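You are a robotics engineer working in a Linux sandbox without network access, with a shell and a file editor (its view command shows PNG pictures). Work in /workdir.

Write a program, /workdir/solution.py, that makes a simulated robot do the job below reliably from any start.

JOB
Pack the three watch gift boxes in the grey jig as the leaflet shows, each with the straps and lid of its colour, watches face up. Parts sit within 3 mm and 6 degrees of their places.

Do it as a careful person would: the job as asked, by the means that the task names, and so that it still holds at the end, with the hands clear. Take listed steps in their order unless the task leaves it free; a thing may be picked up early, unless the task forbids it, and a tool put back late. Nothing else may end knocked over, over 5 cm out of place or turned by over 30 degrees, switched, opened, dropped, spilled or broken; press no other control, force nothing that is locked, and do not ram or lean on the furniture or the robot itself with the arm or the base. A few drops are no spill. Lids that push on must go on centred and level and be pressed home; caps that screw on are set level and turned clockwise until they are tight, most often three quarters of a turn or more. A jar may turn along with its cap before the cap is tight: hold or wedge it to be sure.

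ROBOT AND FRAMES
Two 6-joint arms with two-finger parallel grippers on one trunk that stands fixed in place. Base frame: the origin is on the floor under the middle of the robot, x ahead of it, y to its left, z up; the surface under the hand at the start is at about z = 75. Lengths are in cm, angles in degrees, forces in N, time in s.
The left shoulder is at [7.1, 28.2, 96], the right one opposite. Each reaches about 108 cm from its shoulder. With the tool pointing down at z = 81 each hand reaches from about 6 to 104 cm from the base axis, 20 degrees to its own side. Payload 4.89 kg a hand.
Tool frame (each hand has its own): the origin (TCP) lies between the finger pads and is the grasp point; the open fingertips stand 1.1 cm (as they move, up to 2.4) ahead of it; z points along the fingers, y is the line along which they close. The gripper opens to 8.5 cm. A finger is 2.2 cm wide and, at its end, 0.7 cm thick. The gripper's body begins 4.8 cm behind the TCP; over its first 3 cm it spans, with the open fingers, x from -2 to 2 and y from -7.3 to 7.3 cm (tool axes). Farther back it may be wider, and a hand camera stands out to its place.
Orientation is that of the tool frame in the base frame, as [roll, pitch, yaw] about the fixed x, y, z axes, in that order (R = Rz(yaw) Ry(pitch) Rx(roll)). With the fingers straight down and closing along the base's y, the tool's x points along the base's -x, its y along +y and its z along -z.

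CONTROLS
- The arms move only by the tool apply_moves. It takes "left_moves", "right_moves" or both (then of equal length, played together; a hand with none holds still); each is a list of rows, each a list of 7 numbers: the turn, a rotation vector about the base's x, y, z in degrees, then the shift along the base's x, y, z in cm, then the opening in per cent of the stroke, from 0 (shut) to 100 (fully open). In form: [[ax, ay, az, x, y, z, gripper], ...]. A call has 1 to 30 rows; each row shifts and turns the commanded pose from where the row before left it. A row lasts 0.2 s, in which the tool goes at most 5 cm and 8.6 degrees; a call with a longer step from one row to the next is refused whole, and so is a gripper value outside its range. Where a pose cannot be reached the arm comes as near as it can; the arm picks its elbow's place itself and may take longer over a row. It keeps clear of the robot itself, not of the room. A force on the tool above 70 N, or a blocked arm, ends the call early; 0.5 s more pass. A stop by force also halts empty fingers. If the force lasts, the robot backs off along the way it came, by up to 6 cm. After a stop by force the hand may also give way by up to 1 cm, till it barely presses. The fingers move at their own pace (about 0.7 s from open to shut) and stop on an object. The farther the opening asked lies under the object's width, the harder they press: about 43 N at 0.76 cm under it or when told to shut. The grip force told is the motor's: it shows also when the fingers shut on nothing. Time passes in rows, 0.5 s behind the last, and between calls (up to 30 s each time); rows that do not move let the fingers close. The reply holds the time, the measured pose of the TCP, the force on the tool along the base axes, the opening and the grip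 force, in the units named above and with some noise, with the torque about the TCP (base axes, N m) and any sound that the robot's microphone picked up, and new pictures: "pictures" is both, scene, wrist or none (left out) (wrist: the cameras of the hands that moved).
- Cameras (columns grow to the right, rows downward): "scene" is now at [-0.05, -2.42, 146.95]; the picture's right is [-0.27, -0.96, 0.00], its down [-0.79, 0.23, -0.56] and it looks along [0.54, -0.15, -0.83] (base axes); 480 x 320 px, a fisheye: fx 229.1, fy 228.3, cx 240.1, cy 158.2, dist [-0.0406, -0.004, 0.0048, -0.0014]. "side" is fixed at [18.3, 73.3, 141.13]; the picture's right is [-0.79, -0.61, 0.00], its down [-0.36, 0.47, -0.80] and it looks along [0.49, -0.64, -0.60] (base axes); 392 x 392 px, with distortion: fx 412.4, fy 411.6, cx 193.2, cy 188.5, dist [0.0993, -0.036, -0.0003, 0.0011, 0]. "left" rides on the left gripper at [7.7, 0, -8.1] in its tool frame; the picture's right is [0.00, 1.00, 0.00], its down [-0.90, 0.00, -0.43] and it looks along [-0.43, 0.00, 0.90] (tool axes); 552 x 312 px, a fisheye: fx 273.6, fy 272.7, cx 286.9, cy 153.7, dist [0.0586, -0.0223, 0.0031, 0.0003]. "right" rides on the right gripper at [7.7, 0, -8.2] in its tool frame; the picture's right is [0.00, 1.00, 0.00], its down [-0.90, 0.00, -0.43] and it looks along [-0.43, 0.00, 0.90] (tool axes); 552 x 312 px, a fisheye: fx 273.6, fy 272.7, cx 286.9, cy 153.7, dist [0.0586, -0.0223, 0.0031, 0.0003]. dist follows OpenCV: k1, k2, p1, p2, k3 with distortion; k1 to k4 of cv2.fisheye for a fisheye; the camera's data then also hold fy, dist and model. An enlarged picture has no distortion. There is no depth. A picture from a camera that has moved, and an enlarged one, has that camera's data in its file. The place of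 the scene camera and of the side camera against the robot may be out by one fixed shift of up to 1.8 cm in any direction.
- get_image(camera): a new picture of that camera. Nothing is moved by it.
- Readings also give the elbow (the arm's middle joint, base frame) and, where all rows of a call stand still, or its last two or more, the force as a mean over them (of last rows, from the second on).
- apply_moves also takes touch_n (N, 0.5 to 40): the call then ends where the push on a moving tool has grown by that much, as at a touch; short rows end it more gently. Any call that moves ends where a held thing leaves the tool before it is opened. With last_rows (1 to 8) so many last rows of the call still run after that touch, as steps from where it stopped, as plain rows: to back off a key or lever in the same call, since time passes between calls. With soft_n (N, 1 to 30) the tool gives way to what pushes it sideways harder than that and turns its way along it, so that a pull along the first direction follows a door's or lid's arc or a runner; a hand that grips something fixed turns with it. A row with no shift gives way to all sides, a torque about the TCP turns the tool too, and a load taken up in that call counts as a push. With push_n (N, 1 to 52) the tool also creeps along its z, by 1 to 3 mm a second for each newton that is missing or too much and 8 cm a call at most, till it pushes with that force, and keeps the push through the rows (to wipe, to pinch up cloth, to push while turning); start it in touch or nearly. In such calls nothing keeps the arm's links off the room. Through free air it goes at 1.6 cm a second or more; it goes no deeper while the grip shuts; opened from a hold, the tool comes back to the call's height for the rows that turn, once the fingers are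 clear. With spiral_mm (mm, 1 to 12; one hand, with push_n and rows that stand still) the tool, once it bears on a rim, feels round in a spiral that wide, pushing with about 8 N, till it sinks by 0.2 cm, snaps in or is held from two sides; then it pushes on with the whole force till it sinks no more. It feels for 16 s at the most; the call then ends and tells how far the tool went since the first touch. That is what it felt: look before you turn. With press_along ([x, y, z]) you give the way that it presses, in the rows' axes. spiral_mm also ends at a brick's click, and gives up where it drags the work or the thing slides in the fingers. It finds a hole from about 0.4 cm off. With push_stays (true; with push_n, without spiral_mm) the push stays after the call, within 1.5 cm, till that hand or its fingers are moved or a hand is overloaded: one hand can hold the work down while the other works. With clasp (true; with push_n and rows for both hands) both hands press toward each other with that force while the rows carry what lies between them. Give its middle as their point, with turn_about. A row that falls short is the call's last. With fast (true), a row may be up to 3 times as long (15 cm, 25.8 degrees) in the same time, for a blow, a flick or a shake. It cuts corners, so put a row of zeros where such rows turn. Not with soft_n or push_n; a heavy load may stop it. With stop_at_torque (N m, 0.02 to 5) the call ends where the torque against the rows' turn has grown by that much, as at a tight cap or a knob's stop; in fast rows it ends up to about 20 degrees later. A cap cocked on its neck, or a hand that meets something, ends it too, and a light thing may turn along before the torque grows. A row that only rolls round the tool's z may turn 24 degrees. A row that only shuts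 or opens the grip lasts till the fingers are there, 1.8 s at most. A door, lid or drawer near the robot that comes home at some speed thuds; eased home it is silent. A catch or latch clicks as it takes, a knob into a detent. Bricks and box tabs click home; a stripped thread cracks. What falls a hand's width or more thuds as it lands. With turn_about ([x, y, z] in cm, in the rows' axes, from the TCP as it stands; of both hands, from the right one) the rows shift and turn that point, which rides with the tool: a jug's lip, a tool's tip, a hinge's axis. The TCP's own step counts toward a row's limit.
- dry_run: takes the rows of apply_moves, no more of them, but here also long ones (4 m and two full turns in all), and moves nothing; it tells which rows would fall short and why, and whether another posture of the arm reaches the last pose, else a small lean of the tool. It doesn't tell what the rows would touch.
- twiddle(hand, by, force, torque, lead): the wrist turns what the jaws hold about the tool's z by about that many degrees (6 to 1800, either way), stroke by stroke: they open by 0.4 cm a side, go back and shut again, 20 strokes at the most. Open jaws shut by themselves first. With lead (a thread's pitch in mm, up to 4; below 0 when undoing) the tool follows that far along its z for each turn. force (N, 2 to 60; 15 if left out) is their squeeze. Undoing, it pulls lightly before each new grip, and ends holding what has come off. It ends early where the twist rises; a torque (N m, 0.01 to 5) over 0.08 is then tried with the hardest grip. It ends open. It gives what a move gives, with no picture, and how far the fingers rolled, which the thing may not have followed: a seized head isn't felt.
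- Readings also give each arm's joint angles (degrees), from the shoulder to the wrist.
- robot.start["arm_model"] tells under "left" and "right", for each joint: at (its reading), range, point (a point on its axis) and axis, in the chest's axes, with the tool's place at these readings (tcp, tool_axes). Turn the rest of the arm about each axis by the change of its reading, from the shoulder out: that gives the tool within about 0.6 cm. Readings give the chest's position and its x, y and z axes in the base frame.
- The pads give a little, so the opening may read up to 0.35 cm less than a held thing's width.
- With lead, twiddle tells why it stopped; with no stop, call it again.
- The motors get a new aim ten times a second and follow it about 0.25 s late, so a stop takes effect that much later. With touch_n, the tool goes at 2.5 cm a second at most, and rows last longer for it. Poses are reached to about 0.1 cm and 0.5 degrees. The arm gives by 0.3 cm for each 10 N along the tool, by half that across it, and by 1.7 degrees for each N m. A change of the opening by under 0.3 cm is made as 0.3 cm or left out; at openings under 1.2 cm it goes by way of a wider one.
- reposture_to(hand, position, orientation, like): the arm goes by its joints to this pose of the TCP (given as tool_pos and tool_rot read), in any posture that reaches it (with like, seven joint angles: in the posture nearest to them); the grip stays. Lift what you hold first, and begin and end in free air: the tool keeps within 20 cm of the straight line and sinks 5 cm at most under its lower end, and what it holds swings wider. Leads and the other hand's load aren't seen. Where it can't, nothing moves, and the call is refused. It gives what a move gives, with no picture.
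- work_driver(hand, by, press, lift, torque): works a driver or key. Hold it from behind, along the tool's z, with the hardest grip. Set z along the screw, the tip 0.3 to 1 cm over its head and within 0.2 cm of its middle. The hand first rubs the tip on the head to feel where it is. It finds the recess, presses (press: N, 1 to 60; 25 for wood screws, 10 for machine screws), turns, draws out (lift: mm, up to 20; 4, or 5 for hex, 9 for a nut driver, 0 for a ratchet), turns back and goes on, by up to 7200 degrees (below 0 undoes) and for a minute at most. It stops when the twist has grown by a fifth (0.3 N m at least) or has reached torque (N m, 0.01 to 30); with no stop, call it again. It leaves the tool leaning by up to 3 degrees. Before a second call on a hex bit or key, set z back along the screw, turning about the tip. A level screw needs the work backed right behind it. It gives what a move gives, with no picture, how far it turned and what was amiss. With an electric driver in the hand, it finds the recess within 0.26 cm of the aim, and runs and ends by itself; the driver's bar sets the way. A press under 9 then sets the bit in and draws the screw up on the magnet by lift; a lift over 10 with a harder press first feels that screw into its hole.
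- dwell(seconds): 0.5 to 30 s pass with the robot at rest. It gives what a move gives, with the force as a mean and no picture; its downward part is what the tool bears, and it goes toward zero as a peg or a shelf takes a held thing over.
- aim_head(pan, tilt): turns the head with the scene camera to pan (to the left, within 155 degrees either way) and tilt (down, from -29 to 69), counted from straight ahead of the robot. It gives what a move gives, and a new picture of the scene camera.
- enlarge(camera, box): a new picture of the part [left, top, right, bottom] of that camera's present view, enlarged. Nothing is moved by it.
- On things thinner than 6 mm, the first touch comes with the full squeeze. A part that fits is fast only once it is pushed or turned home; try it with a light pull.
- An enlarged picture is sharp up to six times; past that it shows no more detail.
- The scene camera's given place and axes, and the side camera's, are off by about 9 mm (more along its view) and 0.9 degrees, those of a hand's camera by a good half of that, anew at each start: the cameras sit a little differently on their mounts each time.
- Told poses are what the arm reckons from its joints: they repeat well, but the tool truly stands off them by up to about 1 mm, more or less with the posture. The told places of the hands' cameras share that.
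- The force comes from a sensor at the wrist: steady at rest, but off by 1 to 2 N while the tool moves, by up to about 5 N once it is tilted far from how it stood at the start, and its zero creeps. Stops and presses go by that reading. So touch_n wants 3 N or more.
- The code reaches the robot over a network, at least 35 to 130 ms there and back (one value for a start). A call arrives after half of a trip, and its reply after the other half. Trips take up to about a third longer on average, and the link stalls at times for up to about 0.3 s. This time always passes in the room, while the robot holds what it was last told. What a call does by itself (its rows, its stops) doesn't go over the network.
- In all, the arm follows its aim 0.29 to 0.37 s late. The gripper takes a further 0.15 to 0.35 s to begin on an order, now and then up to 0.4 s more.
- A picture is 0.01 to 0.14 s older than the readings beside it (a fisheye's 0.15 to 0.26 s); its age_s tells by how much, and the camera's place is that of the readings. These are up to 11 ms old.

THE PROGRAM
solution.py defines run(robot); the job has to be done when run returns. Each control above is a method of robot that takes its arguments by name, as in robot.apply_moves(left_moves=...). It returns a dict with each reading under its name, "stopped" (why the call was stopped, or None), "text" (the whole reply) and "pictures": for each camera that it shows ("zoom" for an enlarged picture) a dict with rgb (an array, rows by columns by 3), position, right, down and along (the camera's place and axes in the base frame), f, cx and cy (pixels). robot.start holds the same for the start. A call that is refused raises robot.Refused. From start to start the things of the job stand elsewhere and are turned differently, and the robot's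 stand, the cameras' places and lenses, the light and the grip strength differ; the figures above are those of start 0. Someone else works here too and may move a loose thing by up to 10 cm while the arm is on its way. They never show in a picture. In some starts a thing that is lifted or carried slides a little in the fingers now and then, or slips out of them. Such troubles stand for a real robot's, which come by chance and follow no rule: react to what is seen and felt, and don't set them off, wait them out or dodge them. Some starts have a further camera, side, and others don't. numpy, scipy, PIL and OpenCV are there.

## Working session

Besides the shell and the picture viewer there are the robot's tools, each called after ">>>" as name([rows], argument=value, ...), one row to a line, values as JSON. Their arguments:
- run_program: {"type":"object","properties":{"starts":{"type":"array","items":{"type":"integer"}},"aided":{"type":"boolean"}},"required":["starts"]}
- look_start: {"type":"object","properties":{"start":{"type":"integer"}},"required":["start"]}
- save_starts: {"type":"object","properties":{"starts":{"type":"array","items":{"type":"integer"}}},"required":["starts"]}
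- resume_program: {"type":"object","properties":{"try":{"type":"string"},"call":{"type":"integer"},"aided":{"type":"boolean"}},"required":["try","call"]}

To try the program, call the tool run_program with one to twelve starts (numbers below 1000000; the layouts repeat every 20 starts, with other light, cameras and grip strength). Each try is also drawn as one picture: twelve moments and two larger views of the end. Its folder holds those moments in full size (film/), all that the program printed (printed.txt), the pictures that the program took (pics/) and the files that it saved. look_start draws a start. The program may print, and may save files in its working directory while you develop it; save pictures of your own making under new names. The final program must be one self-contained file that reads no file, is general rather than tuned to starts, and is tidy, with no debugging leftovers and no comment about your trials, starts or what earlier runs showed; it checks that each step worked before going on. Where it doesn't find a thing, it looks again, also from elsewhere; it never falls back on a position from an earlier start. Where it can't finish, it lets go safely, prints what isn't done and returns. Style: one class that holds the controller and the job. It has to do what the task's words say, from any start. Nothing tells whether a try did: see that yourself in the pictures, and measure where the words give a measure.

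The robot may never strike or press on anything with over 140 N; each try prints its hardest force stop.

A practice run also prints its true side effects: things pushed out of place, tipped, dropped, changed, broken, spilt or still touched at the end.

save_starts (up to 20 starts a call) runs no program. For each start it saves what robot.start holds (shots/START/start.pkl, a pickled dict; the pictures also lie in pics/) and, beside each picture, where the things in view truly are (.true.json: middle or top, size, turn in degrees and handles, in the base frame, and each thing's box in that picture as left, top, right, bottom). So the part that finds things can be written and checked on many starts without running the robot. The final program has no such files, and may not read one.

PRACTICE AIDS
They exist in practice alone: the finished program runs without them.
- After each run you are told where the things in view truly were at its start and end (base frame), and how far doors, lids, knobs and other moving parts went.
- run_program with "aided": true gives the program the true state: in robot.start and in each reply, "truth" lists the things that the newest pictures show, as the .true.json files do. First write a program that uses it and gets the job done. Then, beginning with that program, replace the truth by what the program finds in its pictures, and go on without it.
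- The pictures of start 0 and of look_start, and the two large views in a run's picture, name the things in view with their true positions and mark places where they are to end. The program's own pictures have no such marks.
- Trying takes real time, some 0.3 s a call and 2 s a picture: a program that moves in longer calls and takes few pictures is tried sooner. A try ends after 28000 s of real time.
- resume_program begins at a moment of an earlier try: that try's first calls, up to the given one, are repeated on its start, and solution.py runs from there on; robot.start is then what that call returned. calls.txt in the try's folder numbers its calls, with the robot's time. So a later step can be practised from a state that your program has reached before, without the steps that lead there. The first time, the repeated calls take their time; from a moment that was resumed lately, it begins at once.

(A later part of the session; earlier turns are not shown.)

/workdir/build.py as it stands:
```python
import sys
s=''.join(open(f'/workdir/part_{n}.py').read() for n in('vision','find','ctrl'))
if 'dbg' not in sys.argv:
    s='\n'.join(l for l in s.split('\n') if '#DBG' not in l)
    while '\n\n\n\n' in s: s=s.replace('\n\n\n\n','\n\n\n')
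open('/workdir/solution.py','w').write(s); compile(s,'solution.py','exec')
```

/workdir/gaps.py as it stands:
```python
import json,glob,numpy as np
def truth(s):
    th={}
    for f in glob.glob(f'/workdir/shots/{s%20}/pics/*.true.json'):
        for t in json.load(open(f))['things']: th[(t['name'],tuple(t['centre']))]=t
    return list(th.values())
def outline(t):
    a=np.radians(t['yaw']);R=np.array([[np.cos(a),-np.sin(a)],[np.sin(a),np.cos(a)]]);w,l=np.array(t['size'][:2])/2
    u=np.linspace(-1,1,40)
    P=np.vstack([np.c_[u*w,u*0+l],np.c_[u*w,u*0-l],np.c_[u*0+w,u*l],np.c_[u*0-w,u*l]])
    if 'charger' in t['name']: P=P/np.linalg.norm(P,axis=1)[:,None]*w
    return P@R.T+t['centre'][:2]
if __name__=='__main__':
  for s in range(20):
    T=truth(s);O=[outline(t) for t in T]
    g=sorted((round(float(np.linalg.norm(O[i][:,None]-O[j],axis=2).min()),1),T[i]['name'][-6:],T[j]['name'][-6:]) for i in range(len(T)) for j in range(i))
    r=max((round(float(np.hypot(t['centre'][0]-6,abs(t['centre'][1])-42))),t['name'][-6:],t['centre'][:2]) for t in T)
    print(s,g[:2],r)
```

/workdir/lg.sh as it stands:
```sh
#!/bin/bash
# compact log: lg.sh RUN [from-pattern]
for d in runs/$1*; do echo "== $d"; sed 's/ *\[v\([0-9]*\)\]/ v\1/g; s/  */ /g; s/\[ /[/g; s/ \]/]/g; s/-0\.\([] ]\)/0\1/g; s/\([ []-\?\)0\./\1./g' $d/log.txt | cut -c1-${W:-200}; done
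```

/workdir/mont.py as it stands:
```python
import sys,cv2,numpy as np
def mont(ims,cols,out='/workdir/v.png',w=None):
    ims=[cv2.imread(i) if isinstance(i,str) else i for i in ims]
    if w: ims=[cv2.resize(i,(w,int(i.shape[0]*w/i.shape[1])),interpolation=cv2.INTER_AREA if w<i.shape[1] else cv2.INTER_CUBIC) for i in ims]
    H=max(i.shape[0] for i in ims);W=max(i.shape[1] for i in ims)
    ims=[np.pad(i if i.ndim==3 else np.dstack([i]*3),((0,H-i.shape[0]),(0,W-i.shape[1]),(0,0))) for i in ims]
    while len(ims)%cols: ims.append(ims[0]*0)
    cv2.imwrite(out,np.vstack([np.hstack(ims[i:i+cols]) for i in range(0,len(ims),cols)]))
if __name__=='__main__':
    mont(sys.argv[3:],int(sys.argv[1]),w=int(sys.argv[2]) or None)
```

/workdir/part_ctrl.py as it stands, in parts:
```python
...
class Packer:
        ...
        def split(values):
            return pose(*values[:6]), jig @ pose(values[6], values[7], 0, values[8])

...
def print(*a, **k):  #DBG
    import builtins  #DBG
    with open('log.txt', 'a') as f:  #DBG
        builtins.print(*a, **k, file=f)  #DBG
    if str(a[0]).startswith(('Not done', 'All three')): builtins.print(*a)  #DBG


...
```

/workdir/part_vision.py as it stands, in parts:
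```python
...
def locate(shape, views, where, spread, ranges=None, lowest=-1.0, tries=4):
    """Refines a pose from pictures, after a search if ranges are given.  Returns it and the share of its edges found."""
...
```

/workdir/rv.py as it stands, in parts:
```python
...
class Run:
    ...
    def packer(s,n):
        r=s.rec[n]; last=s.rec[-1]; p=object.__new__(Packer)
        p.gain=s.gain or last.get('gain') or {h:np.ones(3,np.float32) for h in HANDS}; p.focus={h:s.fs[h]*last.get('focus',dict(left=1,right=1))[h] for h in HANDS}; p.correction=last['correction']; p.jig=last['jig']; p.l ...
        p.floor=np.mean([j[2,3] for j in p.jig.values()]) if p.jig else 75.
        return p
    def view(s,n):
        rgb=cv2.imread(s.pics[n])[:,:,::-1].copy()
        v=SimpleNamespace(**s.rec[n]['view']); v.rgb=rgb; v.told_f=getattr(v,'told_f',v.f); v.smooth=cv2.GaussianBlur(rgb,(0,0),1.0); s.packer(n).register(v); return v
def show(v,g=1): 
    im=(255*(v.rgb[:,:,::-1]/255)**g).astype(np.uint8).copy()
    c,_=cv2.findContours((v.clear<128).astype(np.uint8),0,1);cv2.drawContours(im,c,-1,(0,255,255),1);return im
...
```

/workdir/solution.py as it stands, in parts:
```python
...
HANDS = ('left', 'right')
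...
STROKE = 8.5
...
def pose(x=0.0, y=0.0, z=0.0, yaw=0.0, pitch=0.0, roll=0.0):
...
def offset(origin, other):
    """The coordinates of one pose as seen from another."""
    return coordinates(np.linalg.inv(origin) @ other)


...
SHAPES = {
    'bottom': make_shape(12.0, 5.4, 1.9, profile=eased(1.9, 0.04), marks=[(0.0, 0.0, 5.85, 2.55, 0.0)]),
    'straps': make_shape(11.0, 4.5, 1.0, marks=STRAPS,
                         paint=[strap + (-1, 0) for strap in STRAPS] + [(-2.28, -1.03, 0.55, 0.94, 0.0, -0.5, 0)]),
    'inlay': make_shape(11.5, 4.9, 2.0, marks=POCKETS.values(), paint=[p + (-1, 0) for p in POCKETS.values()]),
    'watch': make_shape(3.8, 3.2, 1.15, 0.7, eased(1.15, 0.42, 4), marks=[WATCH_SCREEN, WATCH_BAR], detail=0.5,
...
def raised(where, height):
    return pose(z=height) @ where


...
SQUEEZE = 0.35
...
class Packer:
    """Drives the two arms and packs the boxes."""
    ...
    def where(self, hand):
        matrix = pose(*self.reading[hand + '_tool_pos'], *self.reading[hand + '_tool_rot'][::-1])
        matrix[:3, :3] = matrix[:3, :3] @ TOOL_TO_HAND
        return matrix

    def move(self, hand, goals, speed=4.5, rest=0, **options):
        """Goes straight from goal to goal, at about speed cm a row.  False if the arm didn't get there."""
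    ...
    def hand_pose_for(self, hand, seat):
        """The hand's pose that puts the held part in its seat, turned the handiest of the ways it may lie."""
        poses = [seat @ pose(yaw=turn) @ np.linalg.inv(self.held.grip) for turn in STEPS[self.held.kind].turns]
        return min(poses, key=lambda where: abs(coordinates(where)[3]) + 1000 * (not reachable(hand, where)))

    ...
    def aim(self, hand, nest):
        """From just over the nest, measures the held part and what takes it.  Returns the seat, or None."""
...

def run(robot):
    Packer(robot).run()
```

```bash
cd /workdir
cp part_*.py old/; W=140 ./lg.sh 016_start5 | grep -v "^ base" | cut -c1-125 | sed -n 2,200p
```

```text
 v1 v2 v3 v4 v5 v6 v7 v8 v9 v10 v11 v12fixtures [77.1 -4.8 75. . . .] [97.9 -6.8 75. . . .]
 v13 v14 v15 v16 v17 v18calibration right [-.064 .28 .311 -.33 -.047 -.167 .381 -.194 -.003 1.001] .85 [77.53 -4.99 74.99 0 .
gain [.98233986 1.0059524 1.0125492]
 v19 v20 v21 v22 v23 v24calibration left [.141 -.05 -.298 -.088 .532 -.008 .368 -.169 .125 1.001] .86 [77.52 -4.97 74.98 .13 
gain [.9956522 1. 1.0043478]
leaflet [98.1 -6.5 75. 1.6 . .] 17 lidpin(79,18) inl(74,-47) lidblu(98,24) strbla(63,-53) wat(59,-7) cha(89,-25) strblu(61,-4
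bottom black 110.5
 v25 seen left [59.68 25.07 74.98 16.92] .64 .69 grasp (0, 0, 0) 6.5 -.6
 v26 v27 grip 5.32 13.0 [-.04 .08 -2.75 .25 .2 .2] .58 [-.4, -.2, 1.1]
 v28 held [. .01 .04] .66 slid [.05 -.06 -.17 .02 -.29 -.11] .75 13.3
 down [-.03 -.03 -.17 . -.19 -.01] short 0 False [.5, 1.1, 2.9] 13.3
 v29 level [-.06 .01 .02 -.02 -.03 .01] .83 free [-.06 . .02 -.02 -.05 -.13] .82
 inspect [-.06 .01 .02 -.02 -.03 .01] .83 .68
bottom pink 156.7
 v30 seen left [59.93 44.41 74.98 88.59] .57 .7 grasp (0, 0, 0) 6.5 .2
 v31 v32 grip 5.32 11.1 [. .03 -2.84 .16 . -.1] .63 [-.3, .6, .2]
 v33 held [0 . .04] .66 or [.01 . -.08 .03 -.21 -.02] .67 10.5
 down [.04 -.03 -.09 .15 -.1 .] short 0 False [.6, .1, 1.7] 10.8
 v34 level [.02 -.05 -.05 .14 -.33 -.02] .75 free [.02 -.05 -.06 .14 -.37 -.04] .75
 inspect [.02 -.05 -.05 .14 -.33 -.02] .75 .7
bottom blue 182.3
 v35 seen left [59.92 12.55 74.98 157.6] .76 .69 grasp (180, 2, 0) 6.5 1.0
 v36 v37 grip 5.32 10.5 [1.97 . -2.94 179.96 0 -.2] .59 [-.2, .4, 1.0]
 v38 held [-.03 -.02 .04] .59 slid [-.11 -.03 -.11 -.08 .6 .14] .73 11.3
 down [.04 -.01 .07 .18 -.1 .15] short 0 True [.5, .3, .0] 11.3
 v39 level [-.03 -.09 .01 -.09 .37 -.18] .79 free [-.03 -.1 .01 -.09 .39 -.21] .79
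 inspect [-.03 -.09 .01 -.09 .37 -.18] .79 .7
straps black 206.3
 v40 seen right [63.07 -52.97 74.98 -160.91] .88 .91 grasp (0, 0, 0) 5.6 1.0
 v41 v42 grip 4.45 13.0 [.33 . -2.89 -.15 .2 -.1] .84 [-.1, .2, .3]
 STOP stopped in row 8 (right hand): the held thing left the tool; the commanded pose is now the measured one [67.45, -38.69,
 v43 v44 v45 round [([67.2, -45.3, 75.2, -123.5, .0, .0], 1.12)]
straps black 239.2
 v46 seen right [66.86 -45.29 74.98 -123.39] .46 .76 grasp (0, 0, 0) 5.6 14.8
 v47 refused [-.02 .05 .31 .19 . -.2]
 v48 seen right [66.92 -45.3 74.98 -123.19] .45 .75 grasp (0, 3, 0) 5.6 15.5
 v49 v50 grip 4.49 11.9 [-3.13 -.02 -2.67 .96 0 .2] .39 [-.2, -.3, .0]
 v51 held [.01 0 .01] .36 or [.01 -.01 0 0 -.27 -.37] .36 10.7
 down [.01 -.01 1.3 .25 .1 .2] short 1.31 False [.3, .0, 1.7] 11.5
 v52 level [.21 -.17 0 .15 .06 .31] .93 free [.21 -.17 0 .15 .08 .52] .93
 inspect [.21 -.17 0 .15 .06 .31] .93 .9
 v53 level [.09 -.12 .01 .1 .06 .29] .94 free [.09 -.12 .01 .11 .08 .49] .94
 inspect [.09 -.12 .01 .1 .06 .29] .94 .91
 box [-.03 .02 .01] .78
straps pink 285.2
 v54 seen right [73.17 -27.93 74.98 163.4] .87 .93 grasp (0, 0, 0) 5.6 1.0
 v55 v56 grip 4.45 13.7 [.22 . -2.82 .12 .1 .2] .79 [.0, .2, .0]
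 v57 held [.04 0 -.05] .59 or [-.13 . .04 -.02 -.74 .14] .63 12.7
 down [-.01 -.14 1.33 .03 .1 .1] short 1.15 True [.1, .2, -.3] 12.9
 v58 held [.07 . -.12] .42 slid [-.2 . .07 .05 1.76 .03] .61 13.1
 down [.04 .06 1.25 .1 -.34 .12] short 1.25 False [-.2, .4, -.6] 13.4
 v59 level [.09 .14 .05 -.42 -.13 .24] .89 free [.09 .15 .05 -.42 -.15 .42] .89
 inspect [.09 .14 .05 -.42 -.13 .24] .89 .82
 box [-.09 .08 .06] .65
straps blue 321.0
 v60 seen right [61.18 -41.5 74.98 156.29] .94 .92 grasp (0, 0, 0) 5.6 .9
 v61 v62 grip 4.45 11.3 [.08 0 -2.85 -.08 .1 .2] .84 [-.1, .0, .2]
 v63 held [.01 . .09] .77 slid [.04 . -.04 0 -.77 0] .87 11.8
 down [. -.07 1.08 .17 -.18 .1] short 1.09 False [1.4, -.6, .5] 11.8
 v64 level [-.25 -.02 .02 -.11 .05 .26] .92 free [-.25 -.02 .02 -.11 .06 .45] .92
 inspect [-.25 -.02 .02 -.11 .05 .26] .92 .9
 v65 level [-.01 -.01 .02 -.07 -.08 .19] .94 free [-.01 0 .01 -.07 -.08 .34] .94
 inspect [-.01 -.01 .02 -.07 -.08 .19] .94 .91
 box [.09 .06 .1] .78
inlay black 360.1
 v66 seen right [73.69 -47.15 74.98 -96.66] .79 .94 grasp (0, 0, 0) 6.0 .3
 v67 v68 grip 4.84 15.0 [.09 -.01 -3.05 .11 -.2 -.1] .72 [-.1, .0, -.1]
 v69 held [.03 .01 .2] .66 slid [.08 .01 -.08 .06 -.55 -.04] .73 14.8
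 down [.02 .05 .26 .04 -.25 -.04] short 0 True [.3, -.5, .5] 14.7
 v70 held [.05 .01 .17] .46 slid [-.03 . .01 -.04 1.6 .07] .73 14.2
 down [.07 .12 .1 -.06 .25 .02] short 0 True [.4, -1.1, .8] 15.3
 v71 level [-.03 .08 .05 .04 .25 -.02] .88 free [-.03 .08 .05 .04 .28 -.03] .88
 inspect [-.03 .08 .05 .04 .25 -.02] .88 .93
inlay pink 395.2
 v72 seen right [90.16 -46.28 74.98 -39.36] .82 .94 grasp (0, 0, 0) 6.0 -.4
 v73 v74 grip 4.84 14.3 [.08 0 -3.1 -.02 . .2] .68 [-.5, -.4, .1]
 v75 held [.02 .01 .11] .65 slid [.07 .02 -.08 .1 -.57 -.02] .71 14.5
 down [.03 .02 -.06 -.1 -.47 -.12] short 0 False [-.6, -.5, 3.9] 14.9
 v76 level [.07 .01 .09 -.04 .38 .01] .79 free [.07 .01 .09 -.04 .44 .02] .79
 inspect [.07 .01 .09 -.04 .38 .01] .79 .93
inlay blue 421.3
 v77 v78 v79 v80 v81 v82 v83 v84 v85 v86 v87 v88 v89 v90 v91 seen right [94.87 -33.43 74.98 11.89] .89 .94 grasp (0, 0, 0) 6.
 v92 v93 grip 4.84 13.9 [.02 -.02 -3.03 -.12 .1 -.2] .63 [.3, -.2, .0]
 v94 held [.02 .02 .09] .66 slid [.06 .03 -.07 .11 -.55 -.05] .72 14.4
 down [.05 .02 .15 -.18 .25 .05] short 0 True [.3, -.2, .0] 14.0
 v95 level [-.03 -.01 .02 -.12 .05 -.04] .86 free [-.03 -.02 .02 -.13 .05 -.08] .85
 inspect [-.03 -.01 .02 -.12 .05 -.04] .86 .93
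watch black 508.2
 v96 seen right [61.09 -25.96 74.98 161.26] .65 .99 grasp (0, 0, 0) 4.3 1.0
 v97 v98 grip 3.28 19.6 [.06 . -2.8 -.14 . .] .77 [.3, .1, .4]
 v99 held [0 . .09] .51 or [.07 -.02 .18 -1.24 -6.76 -.18] .52 19.7
 down [-.03 -.02 .03 .18 -.1 .1] short 0 False [.1, -.6, 2.8] 19.0
 v100 v101 level [-.06 .01 .2 .19 .81 .02] .66 free [-.06 .01 .19 .14 1.01 -.04] .66
 inspect [-.06 .01 .2 .19 .81 .02] .66 .9
watch pink 539.2
 v102 seen right [58.79 -7.43 74.98 -131.25] .81 .99 grasp (0, 0, 0) 4.3 .7
 v103 v104 grip 3.28 18.9 [.03 . -2.77 .02 -.1 -.1] .73 [-.2, .2, .4]
 v105 held [-.01 -.01 -.13] .45 or [-.05 . .2 .53 -2.41 -.05] .48 19.1
 down [. -.04 .06 -.03 .1 -.1] short .04 False [-.3, .4, .2] 19.3
 v106 v107 level [-.12 -.03 .13 -.11 .56 -.05] .65 free [-.12 -.03 .13 -.16 .7 -.11] .65
 inspect [-.12 -.03 .13 -.11 .56 -.05] .65 .91
watch blue 568.2
 v108 seen right [62.36 -15.49 74.98 -13.13] .77 .93 grasp (0, 0, 0) 4.3 -.7
 v109 v110 grip 3.28 19.1 [-.03 0 -2.78 -.32 -.1 -.2] .58 [-.1, -.2, .3]
 v111 held [-.01 0 -.03] .44 or [-.03 . .19 .31 -2.59 -.09] .49 18.7
 down [.05 .04 .07 -.05 0 .1] short .03 False [-.2, -.2, .5] 19.1
 v112 v113 level [-.07 .03 .23 .05 .91 -.03] .68 free [-.08 .03 .24 .05 1.16 -.05] .69
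 inspect [-.07 .03 .23 .05 .91 -.03] .68 .88
watch blue 593.0
 v114 seen right [79.95 -14.49 78.48 -.32 .86 .37] .68 .88 grasp (0, 0, 0) 4.3 13.5
 v115 v116 grip 3.28 19.0 [.02 . -2.89 .27 -.14 -.13] .62 [.0, -.1, .1]
 v117 held [0 -.01 -.07] .48 or [-.21 .01 .27 1.03 1.6 .37] .51 19.5
 down [.03 .06 .12 -.07 .16 -.03] short 0 True [-.2, .3, 1.8] 19.1
 v118 v119 level [-.05 .15 .23 .39 .96 .74] .64 free [-.1 .13 .29 .18 1.53 -.03] .67
 inspect [-.05 .15 .23 .39 .96 .74] .64 .84
watch blue 614.4
 v120 seen right [79.94 -14.39 78.49 -.06 .92 .82] .64 .84 grasp (0, 0, 0) 4.3 13.5
 v121 v122 grip 3.28 19.3 [-.01 .02 -2.78 .64 -.18 .21] .59 [.2, .1, .4]
 v123 held [.02 .01 .41] .43 slid [.02 . .24 .69 -3.72 .24] .5 18.9
 put back at [73.3 -28. 77.5]
 v124 round [([73.3, -27.9, 75.1, -17.6, .0, .0], 1.68)]
watch blue 635.7
 v125 seen right [73.29 -27.9 74.98 -17.92] .76 .93 grasp (0, 0, 0) 4.3 -.6
 v126 v127 grip 3.28 22.0 [.02 0 -2.73 -.2 -.1 -.1] .62 [.3, .2, .7]
 v128 held [0 . .26] .49 or [0 .01 .14 .42 -2.68 -.06] .5 22.1
 down [-.03 .03 .1 -.25 0 .] short .07 False [-.3, .1, .8] 21.9
 v129 v130 level [-.06 .12 .15 .38 .64 .34] .62 free [-.08 .12 .17 .24 .9 .16] .62
 inspect [-.06 .12 .15 .38 .64 .34] .62 .83
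charger black 661.9
 v131 seen right [88.89 -25.39 74.98 0] .6 .6 grasp (0, 0, 0) 3.9 -.8
 v132 v133 grip 2.76 18.0 [-.01 . -2.78 0 .2 -.2] .69 [-.2, .2, .3]
 v134 held [-.01 0 .] .54 or [-.13 0 .15 . 1.65 .06] .58 17.4
 down [.05 .04 .11 -.12 -.1 0] short .06 False [.2, .2, .5] 17.6
 v135 v136 level [.13 .04 -.03 0 -.24 .] .67 free [.13 .04 -.03 . -.33 .01] .67
 inspect [.13 .04 -.03 0 -.24 .] .67 .67
charger pink 688.0
 v137 seen right [91.03 -1.21 74.98 0] .6 .6 grasp (0, 0, -12) 3.9 2.8
 v138 v139 grip 2.76 17.9 [-.15 .01 -3.02 0 12.2 0] .64 [.0, .8, -.1]
 v140 held [-.01 0 0] .53 slid [-.26 . .22 . 1.72 -.02] .58 18.3
 put back at [90.7 -1.2 77.7]
 v141 round [([91.1, -1.1, 75.2, .0, .0, .0], 1.11)]
charger pink 713.0
 v142 seen right [91.25 -1.07 74.98 0] .6 .6 grasp (15, 0, -12) 3.9 3.0
 v143 v144 grip 2.52 .3 [-.14 -.01 -3.45 .01 11.7 .1] .62 [-.1, .8, .0]
 refused [.07 .01 .38 -.1 .3 -.12]
 v145 seen right [91.28 -1.04 74.98 0] .61 .61 grasp (225, 0, 12) 3.9 5.3
 SHORT right [89.93 -2.45 84.87] [89.48, -1.9, 84.72] arm can: row 9 (row 9: joint 3 at its end (1 is at the shoulder); short
right joints allow a turn about the tool's z of: [120.0, -220.0]
chest position: [.01, -.0, 95.98]
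chest axes: [[1.0, .0, .0001], [.0, 1.0, .0], [-.0001, .0, 1.0]]
head pan, tilt: [-1.5, 54.3]
charger pink 731.8
 v146 seen left [61.11 .42 74.98 0] .6 .6 grasp (0, 0, 0) 3.9 -.8
 v147 v148 grip 2.79 17.7 [-.05 .03 -2.78 . -.1 -.1] .72 [.0, -.2, -.9]
 v149 held [-.01 . 0] .58 or [-.12 .01 .14 0 1.73 -.04] .61 17.9
 down [.05 -.05 .07 .09 .2 .1] short .06 False [.2, .5, 1.3] 17.9
 v150 v151 level [-.01 .01 .02 0 -.02 .08] .64 free [-.01 .01 .02 . -.03 .14] .64
 inspect [-.01 .01 .02 0 -.02 .08] .64 .64
charger blue 760.9
 v152 seen right [91.31 -1.06 74.98 0] .61 .61 grasp (15, 0, -12) 3.9 3.0
 v153 v154 grip 2.79 18.1 [-.15 0 -3.02 -.03 11.8 -.3] .68 [-.4, .4, .2]
 v155 held [-.02 . .] .52 or [-.18 .01 .14 . 1.12 -.03] .56 18.1
 down [0 .01 .05 -.21 0 -.14] short .03 False [.0, .3, .0] 18.5
 v156 v157 level [.05 .08 .07 . .37 .06] .67 free [.05 .08 .07 . .54 .14] .67
 inspect [.05 .08 .07 . .37 .06] .67 .67
lid black 791.0
 v158 seen left [81.75 36.83 74.98 48.05] .79 .86 grasp (0, 0, 0) 6.5 -.3
 v159 v160 grip 5.36 14.0 [.03 .03 -2.93 .16 0 .1] .69 [-.3, .5, -.8]
 v161 held [.01 .01 .13] .88 or [. .02 -.07 .13 .46 .17] .93 13.8
 down [.08 .07 1.23 -.04 -.1 .2] short 0 True [1.3, .9, .7] 13.6
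 v162 held [. 0 -.01] .89 or [0 . -.02 0 .43 .18] .93 13.8
 down [.02 -.02 -.07 -.08 -.1 .2] short 0 True [.8, .7, .7] 15.9
 v163 level [. -.09 .02 -.34 .24 -.32] .93 free [. -.11 .02 -.34 .27 -.78] .93
 inspect [. -.09 .02 -.34 .24 -.32] .93 .93
lid pink 832.8
 v164 seen left [79.49 17.53 74.98 .1] .98 .77 grasp (0, 0, 0) 6.5 -.8
 v165 v166 grip 5.32 14.2 [.07 .02 -3.12 -.01 .1 -.1] .77 [.0, .1, -.1]
 v167 held [. .01 .06] .87 or [.53 .01 .01 .06 -.15 -.04] .91 15.4
 down [0 .04 -.11 .05 . -.1] short 0 False [.6, -1.2, 2.0] 14.8
 v168 level [-.05 .02 -.04 -.17 .01 -.18] .9 free [-.05 .01 -.04 -.18 .01 -.33] .91
 inspect [-.05 .02 -.04 -.17 .01 -.18] .9 .84
lid blue 859.8
 v169 seen left [97.82 24.32 74.98 .81] .94 .9 grasp (0, -2, -6) 6.5 2.6
 v170 v171 grip 5.32 14.6 [1.96 .01 -3.39 -.19 5.9 -.02] .7 [.1, 1.4, -.8]
 v172 held [.01 .01 .02] .95 or [.01 .01 -.02 .02 .17 -.07] .96 14.5
 down [-.04 .01 -.12 .08 0 .01] short 0 False [.3, .2, .5] 15.3
 v173 level [-.05 .04 . -.06 .12 -.12] .93 free [-.06 .04 .01 -.05 .05 -.13] .93
 inspect [-.05 .04 . -.06 .12 -.12] .93 .91
All three boxes are packed.
```

View /workdir/runs/016_start5/film.png

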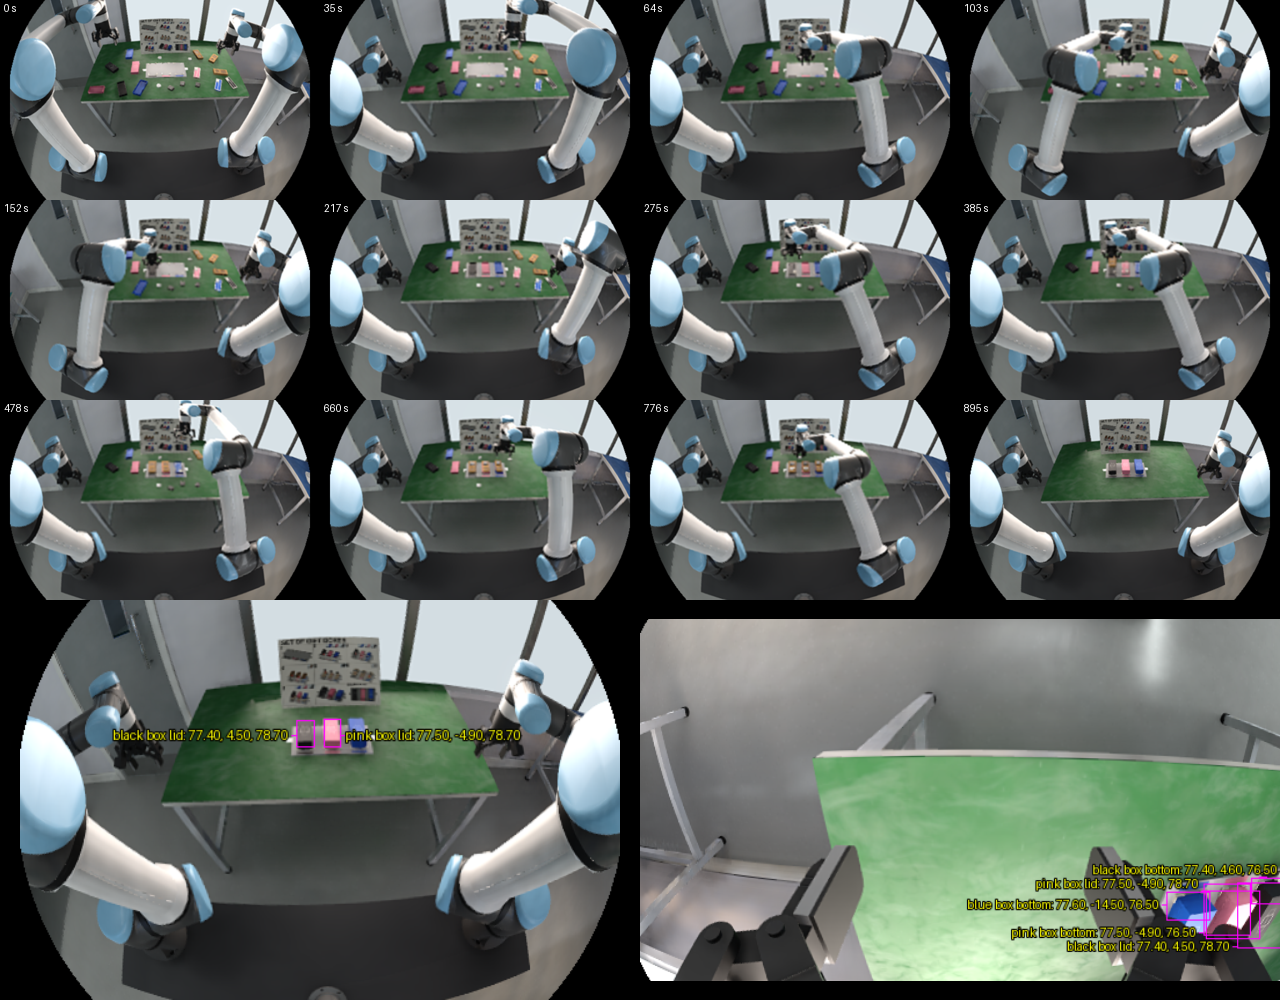

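```bash
cd /workdir && cat > stats.py <<'E'
"""stats.py RUNPREFIX...: unusual events and per-kind statistics of debug logs"""
import re,sys,glob,numpy as np
np.set_printoptions(suppress=True,precision=2,linewidth=200)
S={}
vec=lambda s:[np.array(m.replace(',',' ').split(),float) for m in re.findall(r'\[([-\d. ,e]+)\]',re.sub(r'\[v\d+\]','',s))]
def short(l): return re.sub(r'([ \[]-?)0\.',r'\1.',re.sub(r' +',' ',re.sub(r' *\[v(\d+)\]',r' v\1',l)).replace('[ ','[').replace(' ]',']')).strip()[:150]
for d in sorted(sum((glob.glob(f'runs/{a}*') for a in sys.argv[1:] if a[0]!='-'),[])):
    L=open(d+'/log.txt').read().splitlines(); ev=[]; head=''; prev=None; nd=0
    for l in L:
        m=re.match(r'(bottom|straps|inlay|watch|charger|lid) (\w+) ([\d.]+)$',l)
        if m:
            kind=m[1]; head=f'{m[1]} {m[2]} {float(m[3]):.0f}'; nd=0
            if prev==m.group(1,2): ev.append('AGAIN '+head)
            prev=m.group(1,2); continue
        for key in ('inspect','down','held','base'):
            if re.search(r'\b'+key+r' \[',l):
                v=vec(l)[-1 if key=='base' else 0]; su=re.search(r'\] ([\d.]+)',l)
                S.setdefault((key,kind),[]).append(np.r_[v,float(su[1]) if su else 0])
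        if 'down [' in l:
            nd+=1
            if nd>1: ev.append(head+': try %d '%nd+short(l)[:60])
        if re.search(r'STOP|SHORT|refused|moved|not there|put back|round \[|SLID|Not done|nudge|stray|Trace',l) or len(re.findall(r'\[v\d+\]',l))>6 and head: ev.append(head+': '+short(l))
    print('==',d[5:],L[-1][-60:],head); [print('  ',e) for e in ev if '-q' not in sys.argv]
if '-s' in sys.argv:
  for k in sorted(S):
    A=np.array(S[k]); print(*k,len(A),'med',np.median(A,0),'sd',A.std(0)[:-1],'minsup %.2f'%A[:,-1].min())
E
python3 stats.py 016_start109 016_start3 016_start110 -s
```

```text
== 016_start109 All three boxes are packed. lid blue 615
== 016_start110 All three boxes are packed. lid blue 636
   straps black 204: v41 moved [.21 .43 -. -.54] .26
   straps black 204: v42 part not there
   straps black 204: v43 round [([56.8, -46.8, 74.9, 37.9, .0, .0], 1.83)]
   AGAIN straps black 218
   AGAIN inlay blue 380
   charger blue 531: try 2 down [.01 .04 .28 .01 -.1 .1] short .05 True [.1, .0, -.5] 1
   charger blue 531: try 3 down [-.05 -.11 .27 .01 .2 .1] short .07 True [-.4, .7, -.7]
   charger blue 531: try 4 down [.02 .04 .07 .04 .1 .2] short .09 False [-.3, -.2, 2.6]
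   lid blue 636: try 2 down [.04 .02 1.18 -.16 -.06 -.07] short 0 True [.0, -.1, .9
   lid blue 636: try 3 down [-.01 .05 1.11 -.02 .04 -.37] short 0 True [-1.2, .6, -
   lid blue 636: try 4 down [.03 -.04 1.18 -.1 -.06 .13] short 0 True [-.5, -.2, .4
   lid blue 636: try 5 down [-.07 -.07 .94 .13 .04 -.07] short 0 True [-.8, -.1, .1
   lid blue 636: try 6 down [.09 -.03 -.11 .1 .01 .18] short 0 True [-.7, .4, 1.4] 
== 016_start3 All three boxes are packed. lid blue 586
   charger pink 452: put back at [61.7 3.6 77.5]
   charger pink 452: v98 round [([61.9, 3.7, 75.0, .0, .0, .0], 1.9)]
   AGAIN charger pink 480
base bottom 9 med [-0.01  0.   -0.02  0.89] sd [0.02 0.01 0.02] minsup 0.85
base charger 13 med [ 0.04  0.   -0.05  0.64] sd [0.05 0.02 0.15] minsup 0.51
base inlay 10 med [ 0.    0.   -0.01  0.8 ] sd [0.02 0.02 0.05] minsup 0.66
base lid 14 med [ 0.    0.   -0.02  0.72] sd [0.03 0.03 0.15] minsup 0.58
base straps 9 med [ 0.   -0.02 -0.03  0.72] sd [0.02 0.03 0.07] minsup 0.68
base watch 9 med [ 0.01  0.   -0.04  0.81] sd [0.05 0.03 0.08] minsup 0.71
down bottom 9 med [ 0.    0.   -0.01 -0.07  0.    0.    6.1 ] sd [0.03 0.04 0.07 0.15 0.12 0.15] minsup 4.20
down charger 12 med [-0.02 -0.01  0.07 -0.06  0.    0.   18.3 ] sd [0.03 0.05 0.11 0.09 0.11 0.08] minsup 4.20
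down inlay 10 med [ 0.04  0.02 -0.01 -0.03  0.05 -0.05  8.3 ] sd [0.05 0.03 0.09 0.17 0.19 0.11] minsup 5.70
down lid 14 med [ 0.    0.   -0.06  0.04  0.03 -0.04 10.5 ] sd [0.04 0.03 0.58 0.14 0.09 0.14] minsup 4.90
down straps 9 med [ 0.   -0.01  1.15  0.01  0.    0.1   7.9 ] sd [0.04 0.04 0.08 0.15 0.12 0.11] minsup 5.00
down watch 9 med [ 0.03  0.    0.06 -0.02 -0.1   0.   19.  ] sd [0.05 0.03 0.04 0.15 0.16 0.14] minsup 18.40
held bottom 9 med [0.   0.   0.   0.67] sd [0.02 0.01 0.05] minsup 0.61
held charger 13 med [-0.01  0.    0.    0.68] sd [0. 0. 0.] minsup 0.65
held inlay 10 med [ 0.01 -0.01 -0.07  0.76] sd [0.02 0.01 0.1 ] minsup 0.58
held lid 14 med [0.   0.   0.01 0.93] sd [0.02 0.01 0.19] minsup 0.10
held straps 9 med [0.   0.   0.02 0.84] sd [0.   0.   0.03] minsup 0.76
held watch 9 med [-0.01  0.    0.08  0.65] sd [0.01 0.   0.11] minsup 0.52
inspect bottom 9 med [-0.07  0.02 -0.02  0.05 -0.17 -0.03  0.76] sd [0.03 0.05 0.03 0.18 0.17 0.08] minsup 0.67
inspect charger 9 med [ 0.04 -0.01  0.04  0.    0.29  0.04  0.88] sd [0.06 0.03 0.03 0.   0.22 0.06] minsup 0.79
inspect inlay 10 med [-0.01  0.01  0.03 -0.04  0.09  0.08  0.87] sd [0.04 0.03 0.07 0.13 0.73 0.09] minsup 0.80
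inspect lid 9 med [ 0.01 -0.02 -0.03  0.1  -0.13  0.01  0.91] sd [0.04 0.04 0.03 0.15 0.26 0.05] minsup 0.87
inspect straps 9 med [-0.06  0.02 -0.02  0.12 -0.22  0.13  0.92] sd [0.05 0.04 0.03 0.29 0.09 0.08] minsup 0.89
inspect watch 9 med [-0.01  0.01  0.09 -0.13 -0.08  0.16  0.61] sd [0.05 0.04 0.06 0.26 0.58 0.44] minsup 0.54
```

```bash
cd /workdir && cat > t1.py <<'E'
from rv import *
r=Run('016_start5')
mont([show(r.view(n),.7) for n in (45,46,111,112,167,144)],3)
for n in (46,112,143,144): print(n,[(t['name'],t['centre'],t['yaw'],t['tilt'],t['foot_top_z']) for t in r.rec[n]['truth'] if np.linalg.norm(t['centre'][:2]-r.rec[n]['view']['hand'][:2,3])<7])
E
python3 t1.py
```

```text
46 [('black strap pack', [66.9, -45.1, 76.2], 147.0, 19, [75.0, 77.4]), ('brown box inlay', [73.7, -47.2, 76.0], 173.0, 0, [75.0, 77.0])]
112 [('brown box inlay', [77.5, -14.6, 77.8], -90.0, 0, [76.8, 78.8]), ('blue box bottom', [77.5, -14.6, 76.5], -90.0, 0, [75.6, 77.5]), ('blue strap pack', [77.4, -14.6, 76.3], -90.0, 0, [75.8, 76.8]), ('finished smartwatch', [80.0, -14.5, 78.9], -90.0, 0, [78.4, 79.5])]
143 [('round white charger', [91.3, -1.1, 75.5], -171.0, 0, [75.0, 76.0])]
144 [('round white charger', [91.3, -1.1, 75.5], -170.0, 0, [75.0, 76.0])]
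```

View /workdir/v.png

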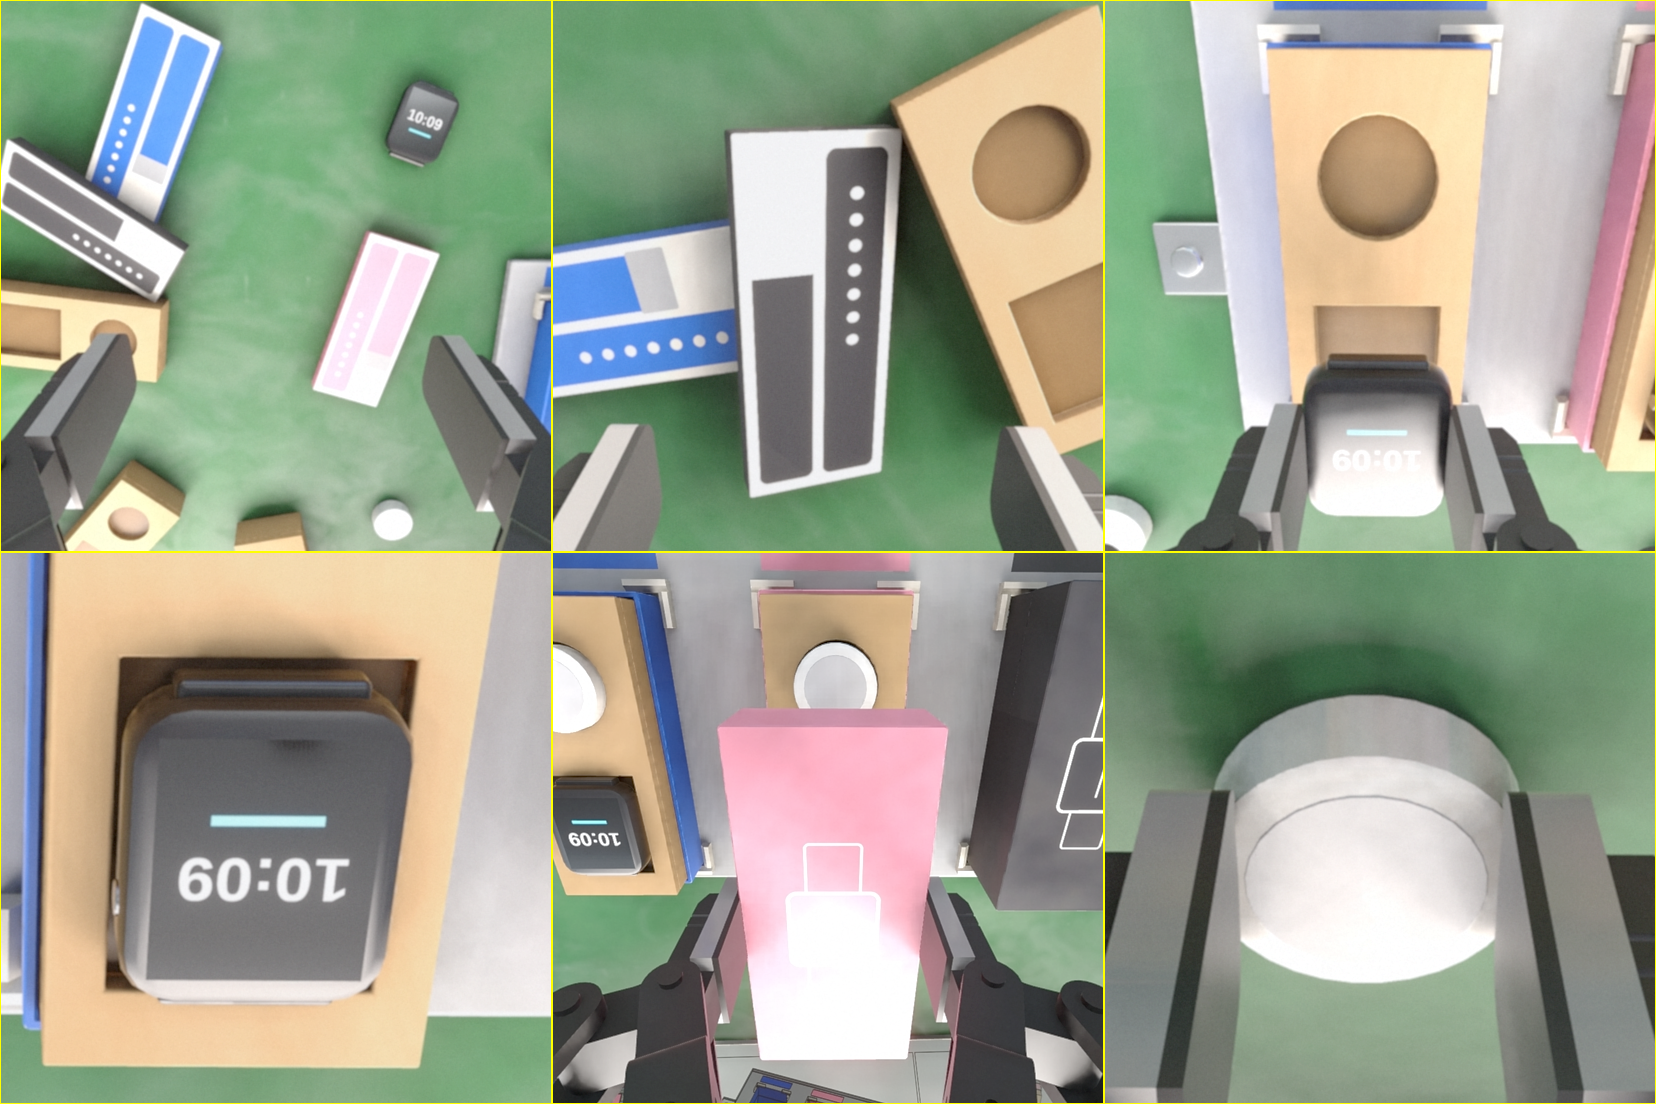

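```bash
cd /workdir; W=130 ./lg.sh 016_start110 | sed -n '/^inlay blue/,/^watch black/p;/^charger blue/,/^lid black/p;/^lid blue/,$p'; W=130 ./lg.sh 016_start3 | sed -n '/^charger pink/,+4p' | head -5; python3 -c "
from gaps import *
print({t['tilt'] for s in range(20) for t in truth(s)})"
```

```text
inlay blue 352.3
 v69 seen right [71.25 -42.63 74.99 107.87] .82 .96 grasp (0, 0, 0) 6.0 .4
 v70 v71 grip 4.83 10.9 [.02 -.02 -3.23 .14 . 0] .68 [.9, .3, 3.0]
 v72 held [.03 -.02 -.2] .59 slid [.11 -.02 -.12 -.06 -.58 .09] .67 10.5
 base [-.02 -.01 -.02] .78 [-.01 . .01]
 down [.09 .02 .06 . .32 .1] short 0 True [.5, .3, 1.1] 10.8
 v73 level [-.11 . .24 -.05 2.41 .06] .87 free [-.12 .01 .25 -.06 2.63 .13] .88
 inspect [-.11 . .24 -.05 2.41 .06] .87 .94
inlay blue 379.7
 v74 seen right [57.49 -4.48 76.99 .06 2.53 .16] .87 .94 grasp (0, 0, 0) 5.5 13.0
 v75 v76 grip 4.83 9.2 [-.05 -.03 -3.02 -.07 .33 .06] .61 [.1, .5, 1.0]
 v77 held [-.02 . -.18] .58 slid [.08 -.01 -.08 .08 -.81 .05] .71 9.4
 base [. -.03 -.08] .81 [. -.02 -.06]
 down [.04 .03 -.04 . -.29 .01] short 0 True [-.1, 1.0, .3] 8.9
 v78 level [-.04 .02 -.01 -.02 -.16 .31] .87 free [-.04 .03 -.01 -.02 -.17 .53] .87
 inspect [-.04 .02 -.01 -.02 -.16 .31] .87 .94
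watch black 400.5
charger blue 530.9
 v109 seen right [57.88 -15.97 74.99 0] .89 .98 grasp (0, 0, 0) 3.9 -.8
 v110 v111 grip 2.81 19.3 [-.05 -.03 -2.81 0 .1 -.2] .78 [.7, .2, -.1]
 v112 held [-.01 0 0] .67 or [-.12 0 .13 0 1.64 -.14] .71 18.2
 base [.1 -.04 -.23] .52 [.04 -.03 -.07]
 down [.04 -.01 .28 .02 . .1] short .03 True [.1, .4, .4] 18.5
 v113 held [-.01 . .] .68 or [-.12 . .13 . 1.68 -.19] .71 18.4
 base [.11 . -.22] .51 [.05 .02 -.06]
 down [.01 .04 .28 .01 -.1 .1] short .05 True [.1, .0, -.5] 18.4
 v114 held [-.01 0 .] .7 or [-.09 . .1 0 1.18 -.15] .72 18.7
 base [.14 -.02 -.19] .51 [.09 -.01 -.07]
 down [-.05 -.11 .27 .01 .2 .1] short .07 True [-.4, .7, -.7] 18.3
 v115 held [-.02 . .] .7 or [-.09 . .11 . 1.04 -.18] .71 18.3
 base [.16 -.05 .24] .51 [.13 -.04 .41]
 down [.02 .04 .07 .04 .1 .2] short .09 False [-.3, -.2, 2.6] 18.3
 v116 v117 level [.13 -.05 .04 . .29 .05] .85 free [.13 -.05 .05 . .42 .07] .85
 inspect [.13 -.05 .04 . .29 .05] .85 .95
lid black 579.2
lid blue 636.5
 v128 seen left [59.3 39.12 74.99 9.87] .96 .94 grasp (0, 0, 0) 6.5 -.7
 v129 v130 grip 5.37 9.9 [-.02 -.02 -3.02 .08 .3 -.1] .76 [-1.2, -.3, .1]
 v131 held [-.01 .01 -.05] .1 slid [.01 . -.99 -.1 -.36 -.07] .95 11.0
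 base [.03 .01 .07] .67 [.01 .01 .09]
 down [-.01 .01 1.17 -.09 -.06 -.07] short 0 True [-.5, -.2, 1.0] 11.2
 v132 held [. . .] .95 or [. 0 . . . -.08] .95 10.6
 base [.01 .01 .07] .69 [-.02 .01 .16]
 down [.04 .02 1.18 -.16 -.06 -.07] short 0 True [.0, -.1, .9] 11.1
 v133 held [0 0 -.01] .95 or [0 0 0 -.02 .04 -.07] .95 10.7
 base [.02 -.01 -.06] .69 [-.01 . .01]
 down [-.01 .05 1.11 -.02 .04 -.37] short 0 True [-1.2, .6, -.6] 10.4
 v134 held [-.01 . .01] .93 or [-.01 0 . .01 .3 -.08] .95 10.7
 base [-.02 .08 .05] .68 [-.05 .08 .1]
 down [.03 -.04 1.18 -.1 -.06 .13] short 0 True [-.5, -.2, .4] 10.6
 v135 held [.01 0 -.02] .95 or [.01 0 -.01 -.02 .01 -.08] .95 10.4
 base [-.03 .05 -.05] .66 [-.07 0 .25]
 down [-.07 -.07 .94 .13 .04 -.07] short 0 True [-.8, -.1, .1] 10.6
 v136 held [.07 .02 .47] .67 slid [.08 . .02 .03 -2.24 -.05] .95 10.6
 base [.01 .04 -.12] .64 [-.03 .05 -.1]
 down [.09 -.03 -.11 .1 .01 .18] short 0 True [-.7, .4, 1.4] 10.8
 v137 level [.05 -.05 -.07 .06 -.39 .03] .89 free [.05 -.05 -.07 .06 -.48 .01] .89
 inspect [.05 -.05 -.07 .06 -.39 .03] .89 .93
All three boxes are packed.
charger pink 451.6
 v94 seen right [88.66 -12.28 74.98 0] .9 .92 grasp (0, 0, 0) 3.9 -.8
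 v95 v96 grip 2.76 18.0 [.05 -.01 -2.69 . -.1 -.1] .8 [.0, -.7, .9]
 v97 held [-.01 0 .] .71 slid [-.13 -.01 .13 . 1.9 .02] .76 18.1
 base [.01 . .05] .83 [.02 -.01 -.05]
{0}
```

```bash
cd /workdir && cat > mkres.py <<'E'
"""mkres.py RUN VIEW codefile: builds a solution.py that restores the state at a view and runs test(p); prints the call to resume at"""
import sys,os,pickle,base64,subprocess
subprocess.run('python3 build.py dbg',shell=True)
from rv import *
r=Run(sys.argv[1]); n=int(sys.argv[2]); rec=r.rec[n]
calls=[l.split() for l in open(r.dir+'/calls.txt')]
k=[int(c[0]) for c in calls if c[-1]=='enlarge'][n-1]
st={a:rec[a] for a in ('held','jig','leaflet','nests','gain','focus','correction','loose')}
st['mount']={h:next(np.linalg.inv(q['view']['hand'])@q['view']['told'] for q in r.rec[1:] if q['view']['name']==h) for h in HANDS}
st['active']=rec['view']['name']; st['floor']=np.mean([j[2,3] for j in rec['jig'].values()])
st.update(rec.get('more',{}))
s=open('solution.py').read(); s=s[:s.index('def run(robot):')]
s+=open(sys.argv[3]).read()+f'''

def run(robot):
    import pickle,base64
    robot.start['pictures']={{h:robot.get_image(camera=h)['pictures'][h] for h in HANDS}}
    p=Packer(robot); vars(p).update(pickle.loads(base64.b64decode({base64.b64encode(pickle.dumps(st))!r})))
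    if p.held: p.opening[p.active]=SHAPES[p.held.kind].width-SQUEEZE
    test(p)
'''
open('solution.py','w').write(s); print('resume',os.path.basename(r.dir),'call',k-1)
E
cat > x1.py <<'E'
def test(p):
    hand=p.active; nest=p.nests[2]
    for probe in ((0,0.25),(0,-0.25),(0.25,0),(-0.25,0),(0,0.12),(0,-0.12),(0,0)):
        seat=p.aim(hand,nest); goal=p.hand_pose_for(hand,seat@pose(*probe)); above=raised(goal,1.65)
        p.move(hand,[raised(above,.6),above],speed=1.5,rest=3)
        def show(tag): print(probe,tag,offset(goal,p.where(hand)).round(2)[:3],p.reading[hand+'_ft_force'],p.reading[hand+'_moment'],p.reading['t'],p.reading['stopped'])
        show('free')
        p.move(hand,[raised(goal,-.25)],speed=.1,touch_n=4); show('touch')
        p.reading=p.robot.dwell(seconds=.6); show('dwell')
        for k in range(2):
            p.reading=p.robot.apply_moves(**{hand+'_moves':[[0,0,0,0,0,0,100*p.opening[hand]/STROKE]]*5},push_n=3); show('push')
        p.move(hand,[raised(above,.5)],speed=.5)
    print(p.reading['text'])
E
python3 mkres.py 016_start110 131 x1.py
```

```text
resume 016_start110 call 404
```

>>> resume_program(try="016_start110", call=404)

```text
start 110: the program ran to its end; ended at 744 s after 58 calls; force stops 0; side effects: gift lid is still touched; picture: runs/017_start110/film.png
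truly, at the start (base frame, cm): black box bottom middle [36.3, 41.9, 75.9], turned 20.0 degrees; black strap pack middle [51.9, -48.3, 75.5], turned -52.0 degrees; brown box inlay middle [68.9, -17.4, 76.0], turned -78.0 degrees; finished smartwatch middle [44.8, 15.2, 75.6], turned 11.0 degrees; round white charger middle [36.7, 10.1, 75.5], turned -23.0 degrees; black box lid middle [62.9, 53.3, 76.2], turned 136.0 degrees; pink box bottom middle [43.8, 55.6, 75.9], turned -104.0 degrees; pink strap pack middle [39.7, -14.3, 75.5], turned 20.0 degrees; brown box inlay middle [54.5, -24.0, 76.0], turned 112.0 degrees; finished smartwatch middle [39.1, 0.0, 75.6], turned -152.0 degrees; round white charger middle [32.2, 0.1, 75.5], turned -116.0 degrees; pink box lid middle [55.8, 26.3, 76.2], turned 86.0 degrees; blue box bottom middle [38.4, 26.8, 75.9], turned 155.0 degrees; blue strap pack middle [39.3, -32.8, 75.5], turned 113.0 degrees; brown box inlay middle [71.1, -42.6, 76.0], turned 18.0 degrees; finished smartwatch middle [46.1, -3.6, 75.6], turned -75.0 degrees
truly, at the end (base frame, cm): black box bottom middle [57.4, 14.5, 76.5], turned 90.0 degrees; black strap pack middle [57.3, 14.6, 76.3], turned -90.0 degrees; brown box inlay middle [57.4, 14.6, 77.8], turned -90.0 degrees; finished smartwatch middle [59.9, -4.4, 78.9], turned -90.0 degrees; round white charger middle [54.5, 14.5, 78.9], turned -23.0 degrees; black box lid middle [57.4, 14.6, 78.7], turned 90.0 degrees; pink box bottom middle [57.5, 4.9, 76.5], turned -90.0 degrees; pink strap pack middle [57.4, 4.9, 76.3], turned -90.0 degrees; brown box inlay middle [57.5, 4.9, 77.8], turned -90.0 degrees; finished smartwatch middle [60.0, 4.8, 78.9], turned -90.0 degrees; round white charger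 middle [54.5, 4.8, 78.9], turned -116.0 degrees; pink box lid middle [57.5, 4.9, 78.7], turned 90.0 degrees; blue box bottom middle [57.5, -4.5, 76.5], turned 90.0 degrees; blue strap pack middle [57.4, -4.4, 76.3], turned -90.0 degrees; brown box inlay middle [57.4, -4.5, 77.8], turned -90.0 degrees; finished smartwatch middle [59.9, 14.6, 78.9], turned -90.0 degrees
```

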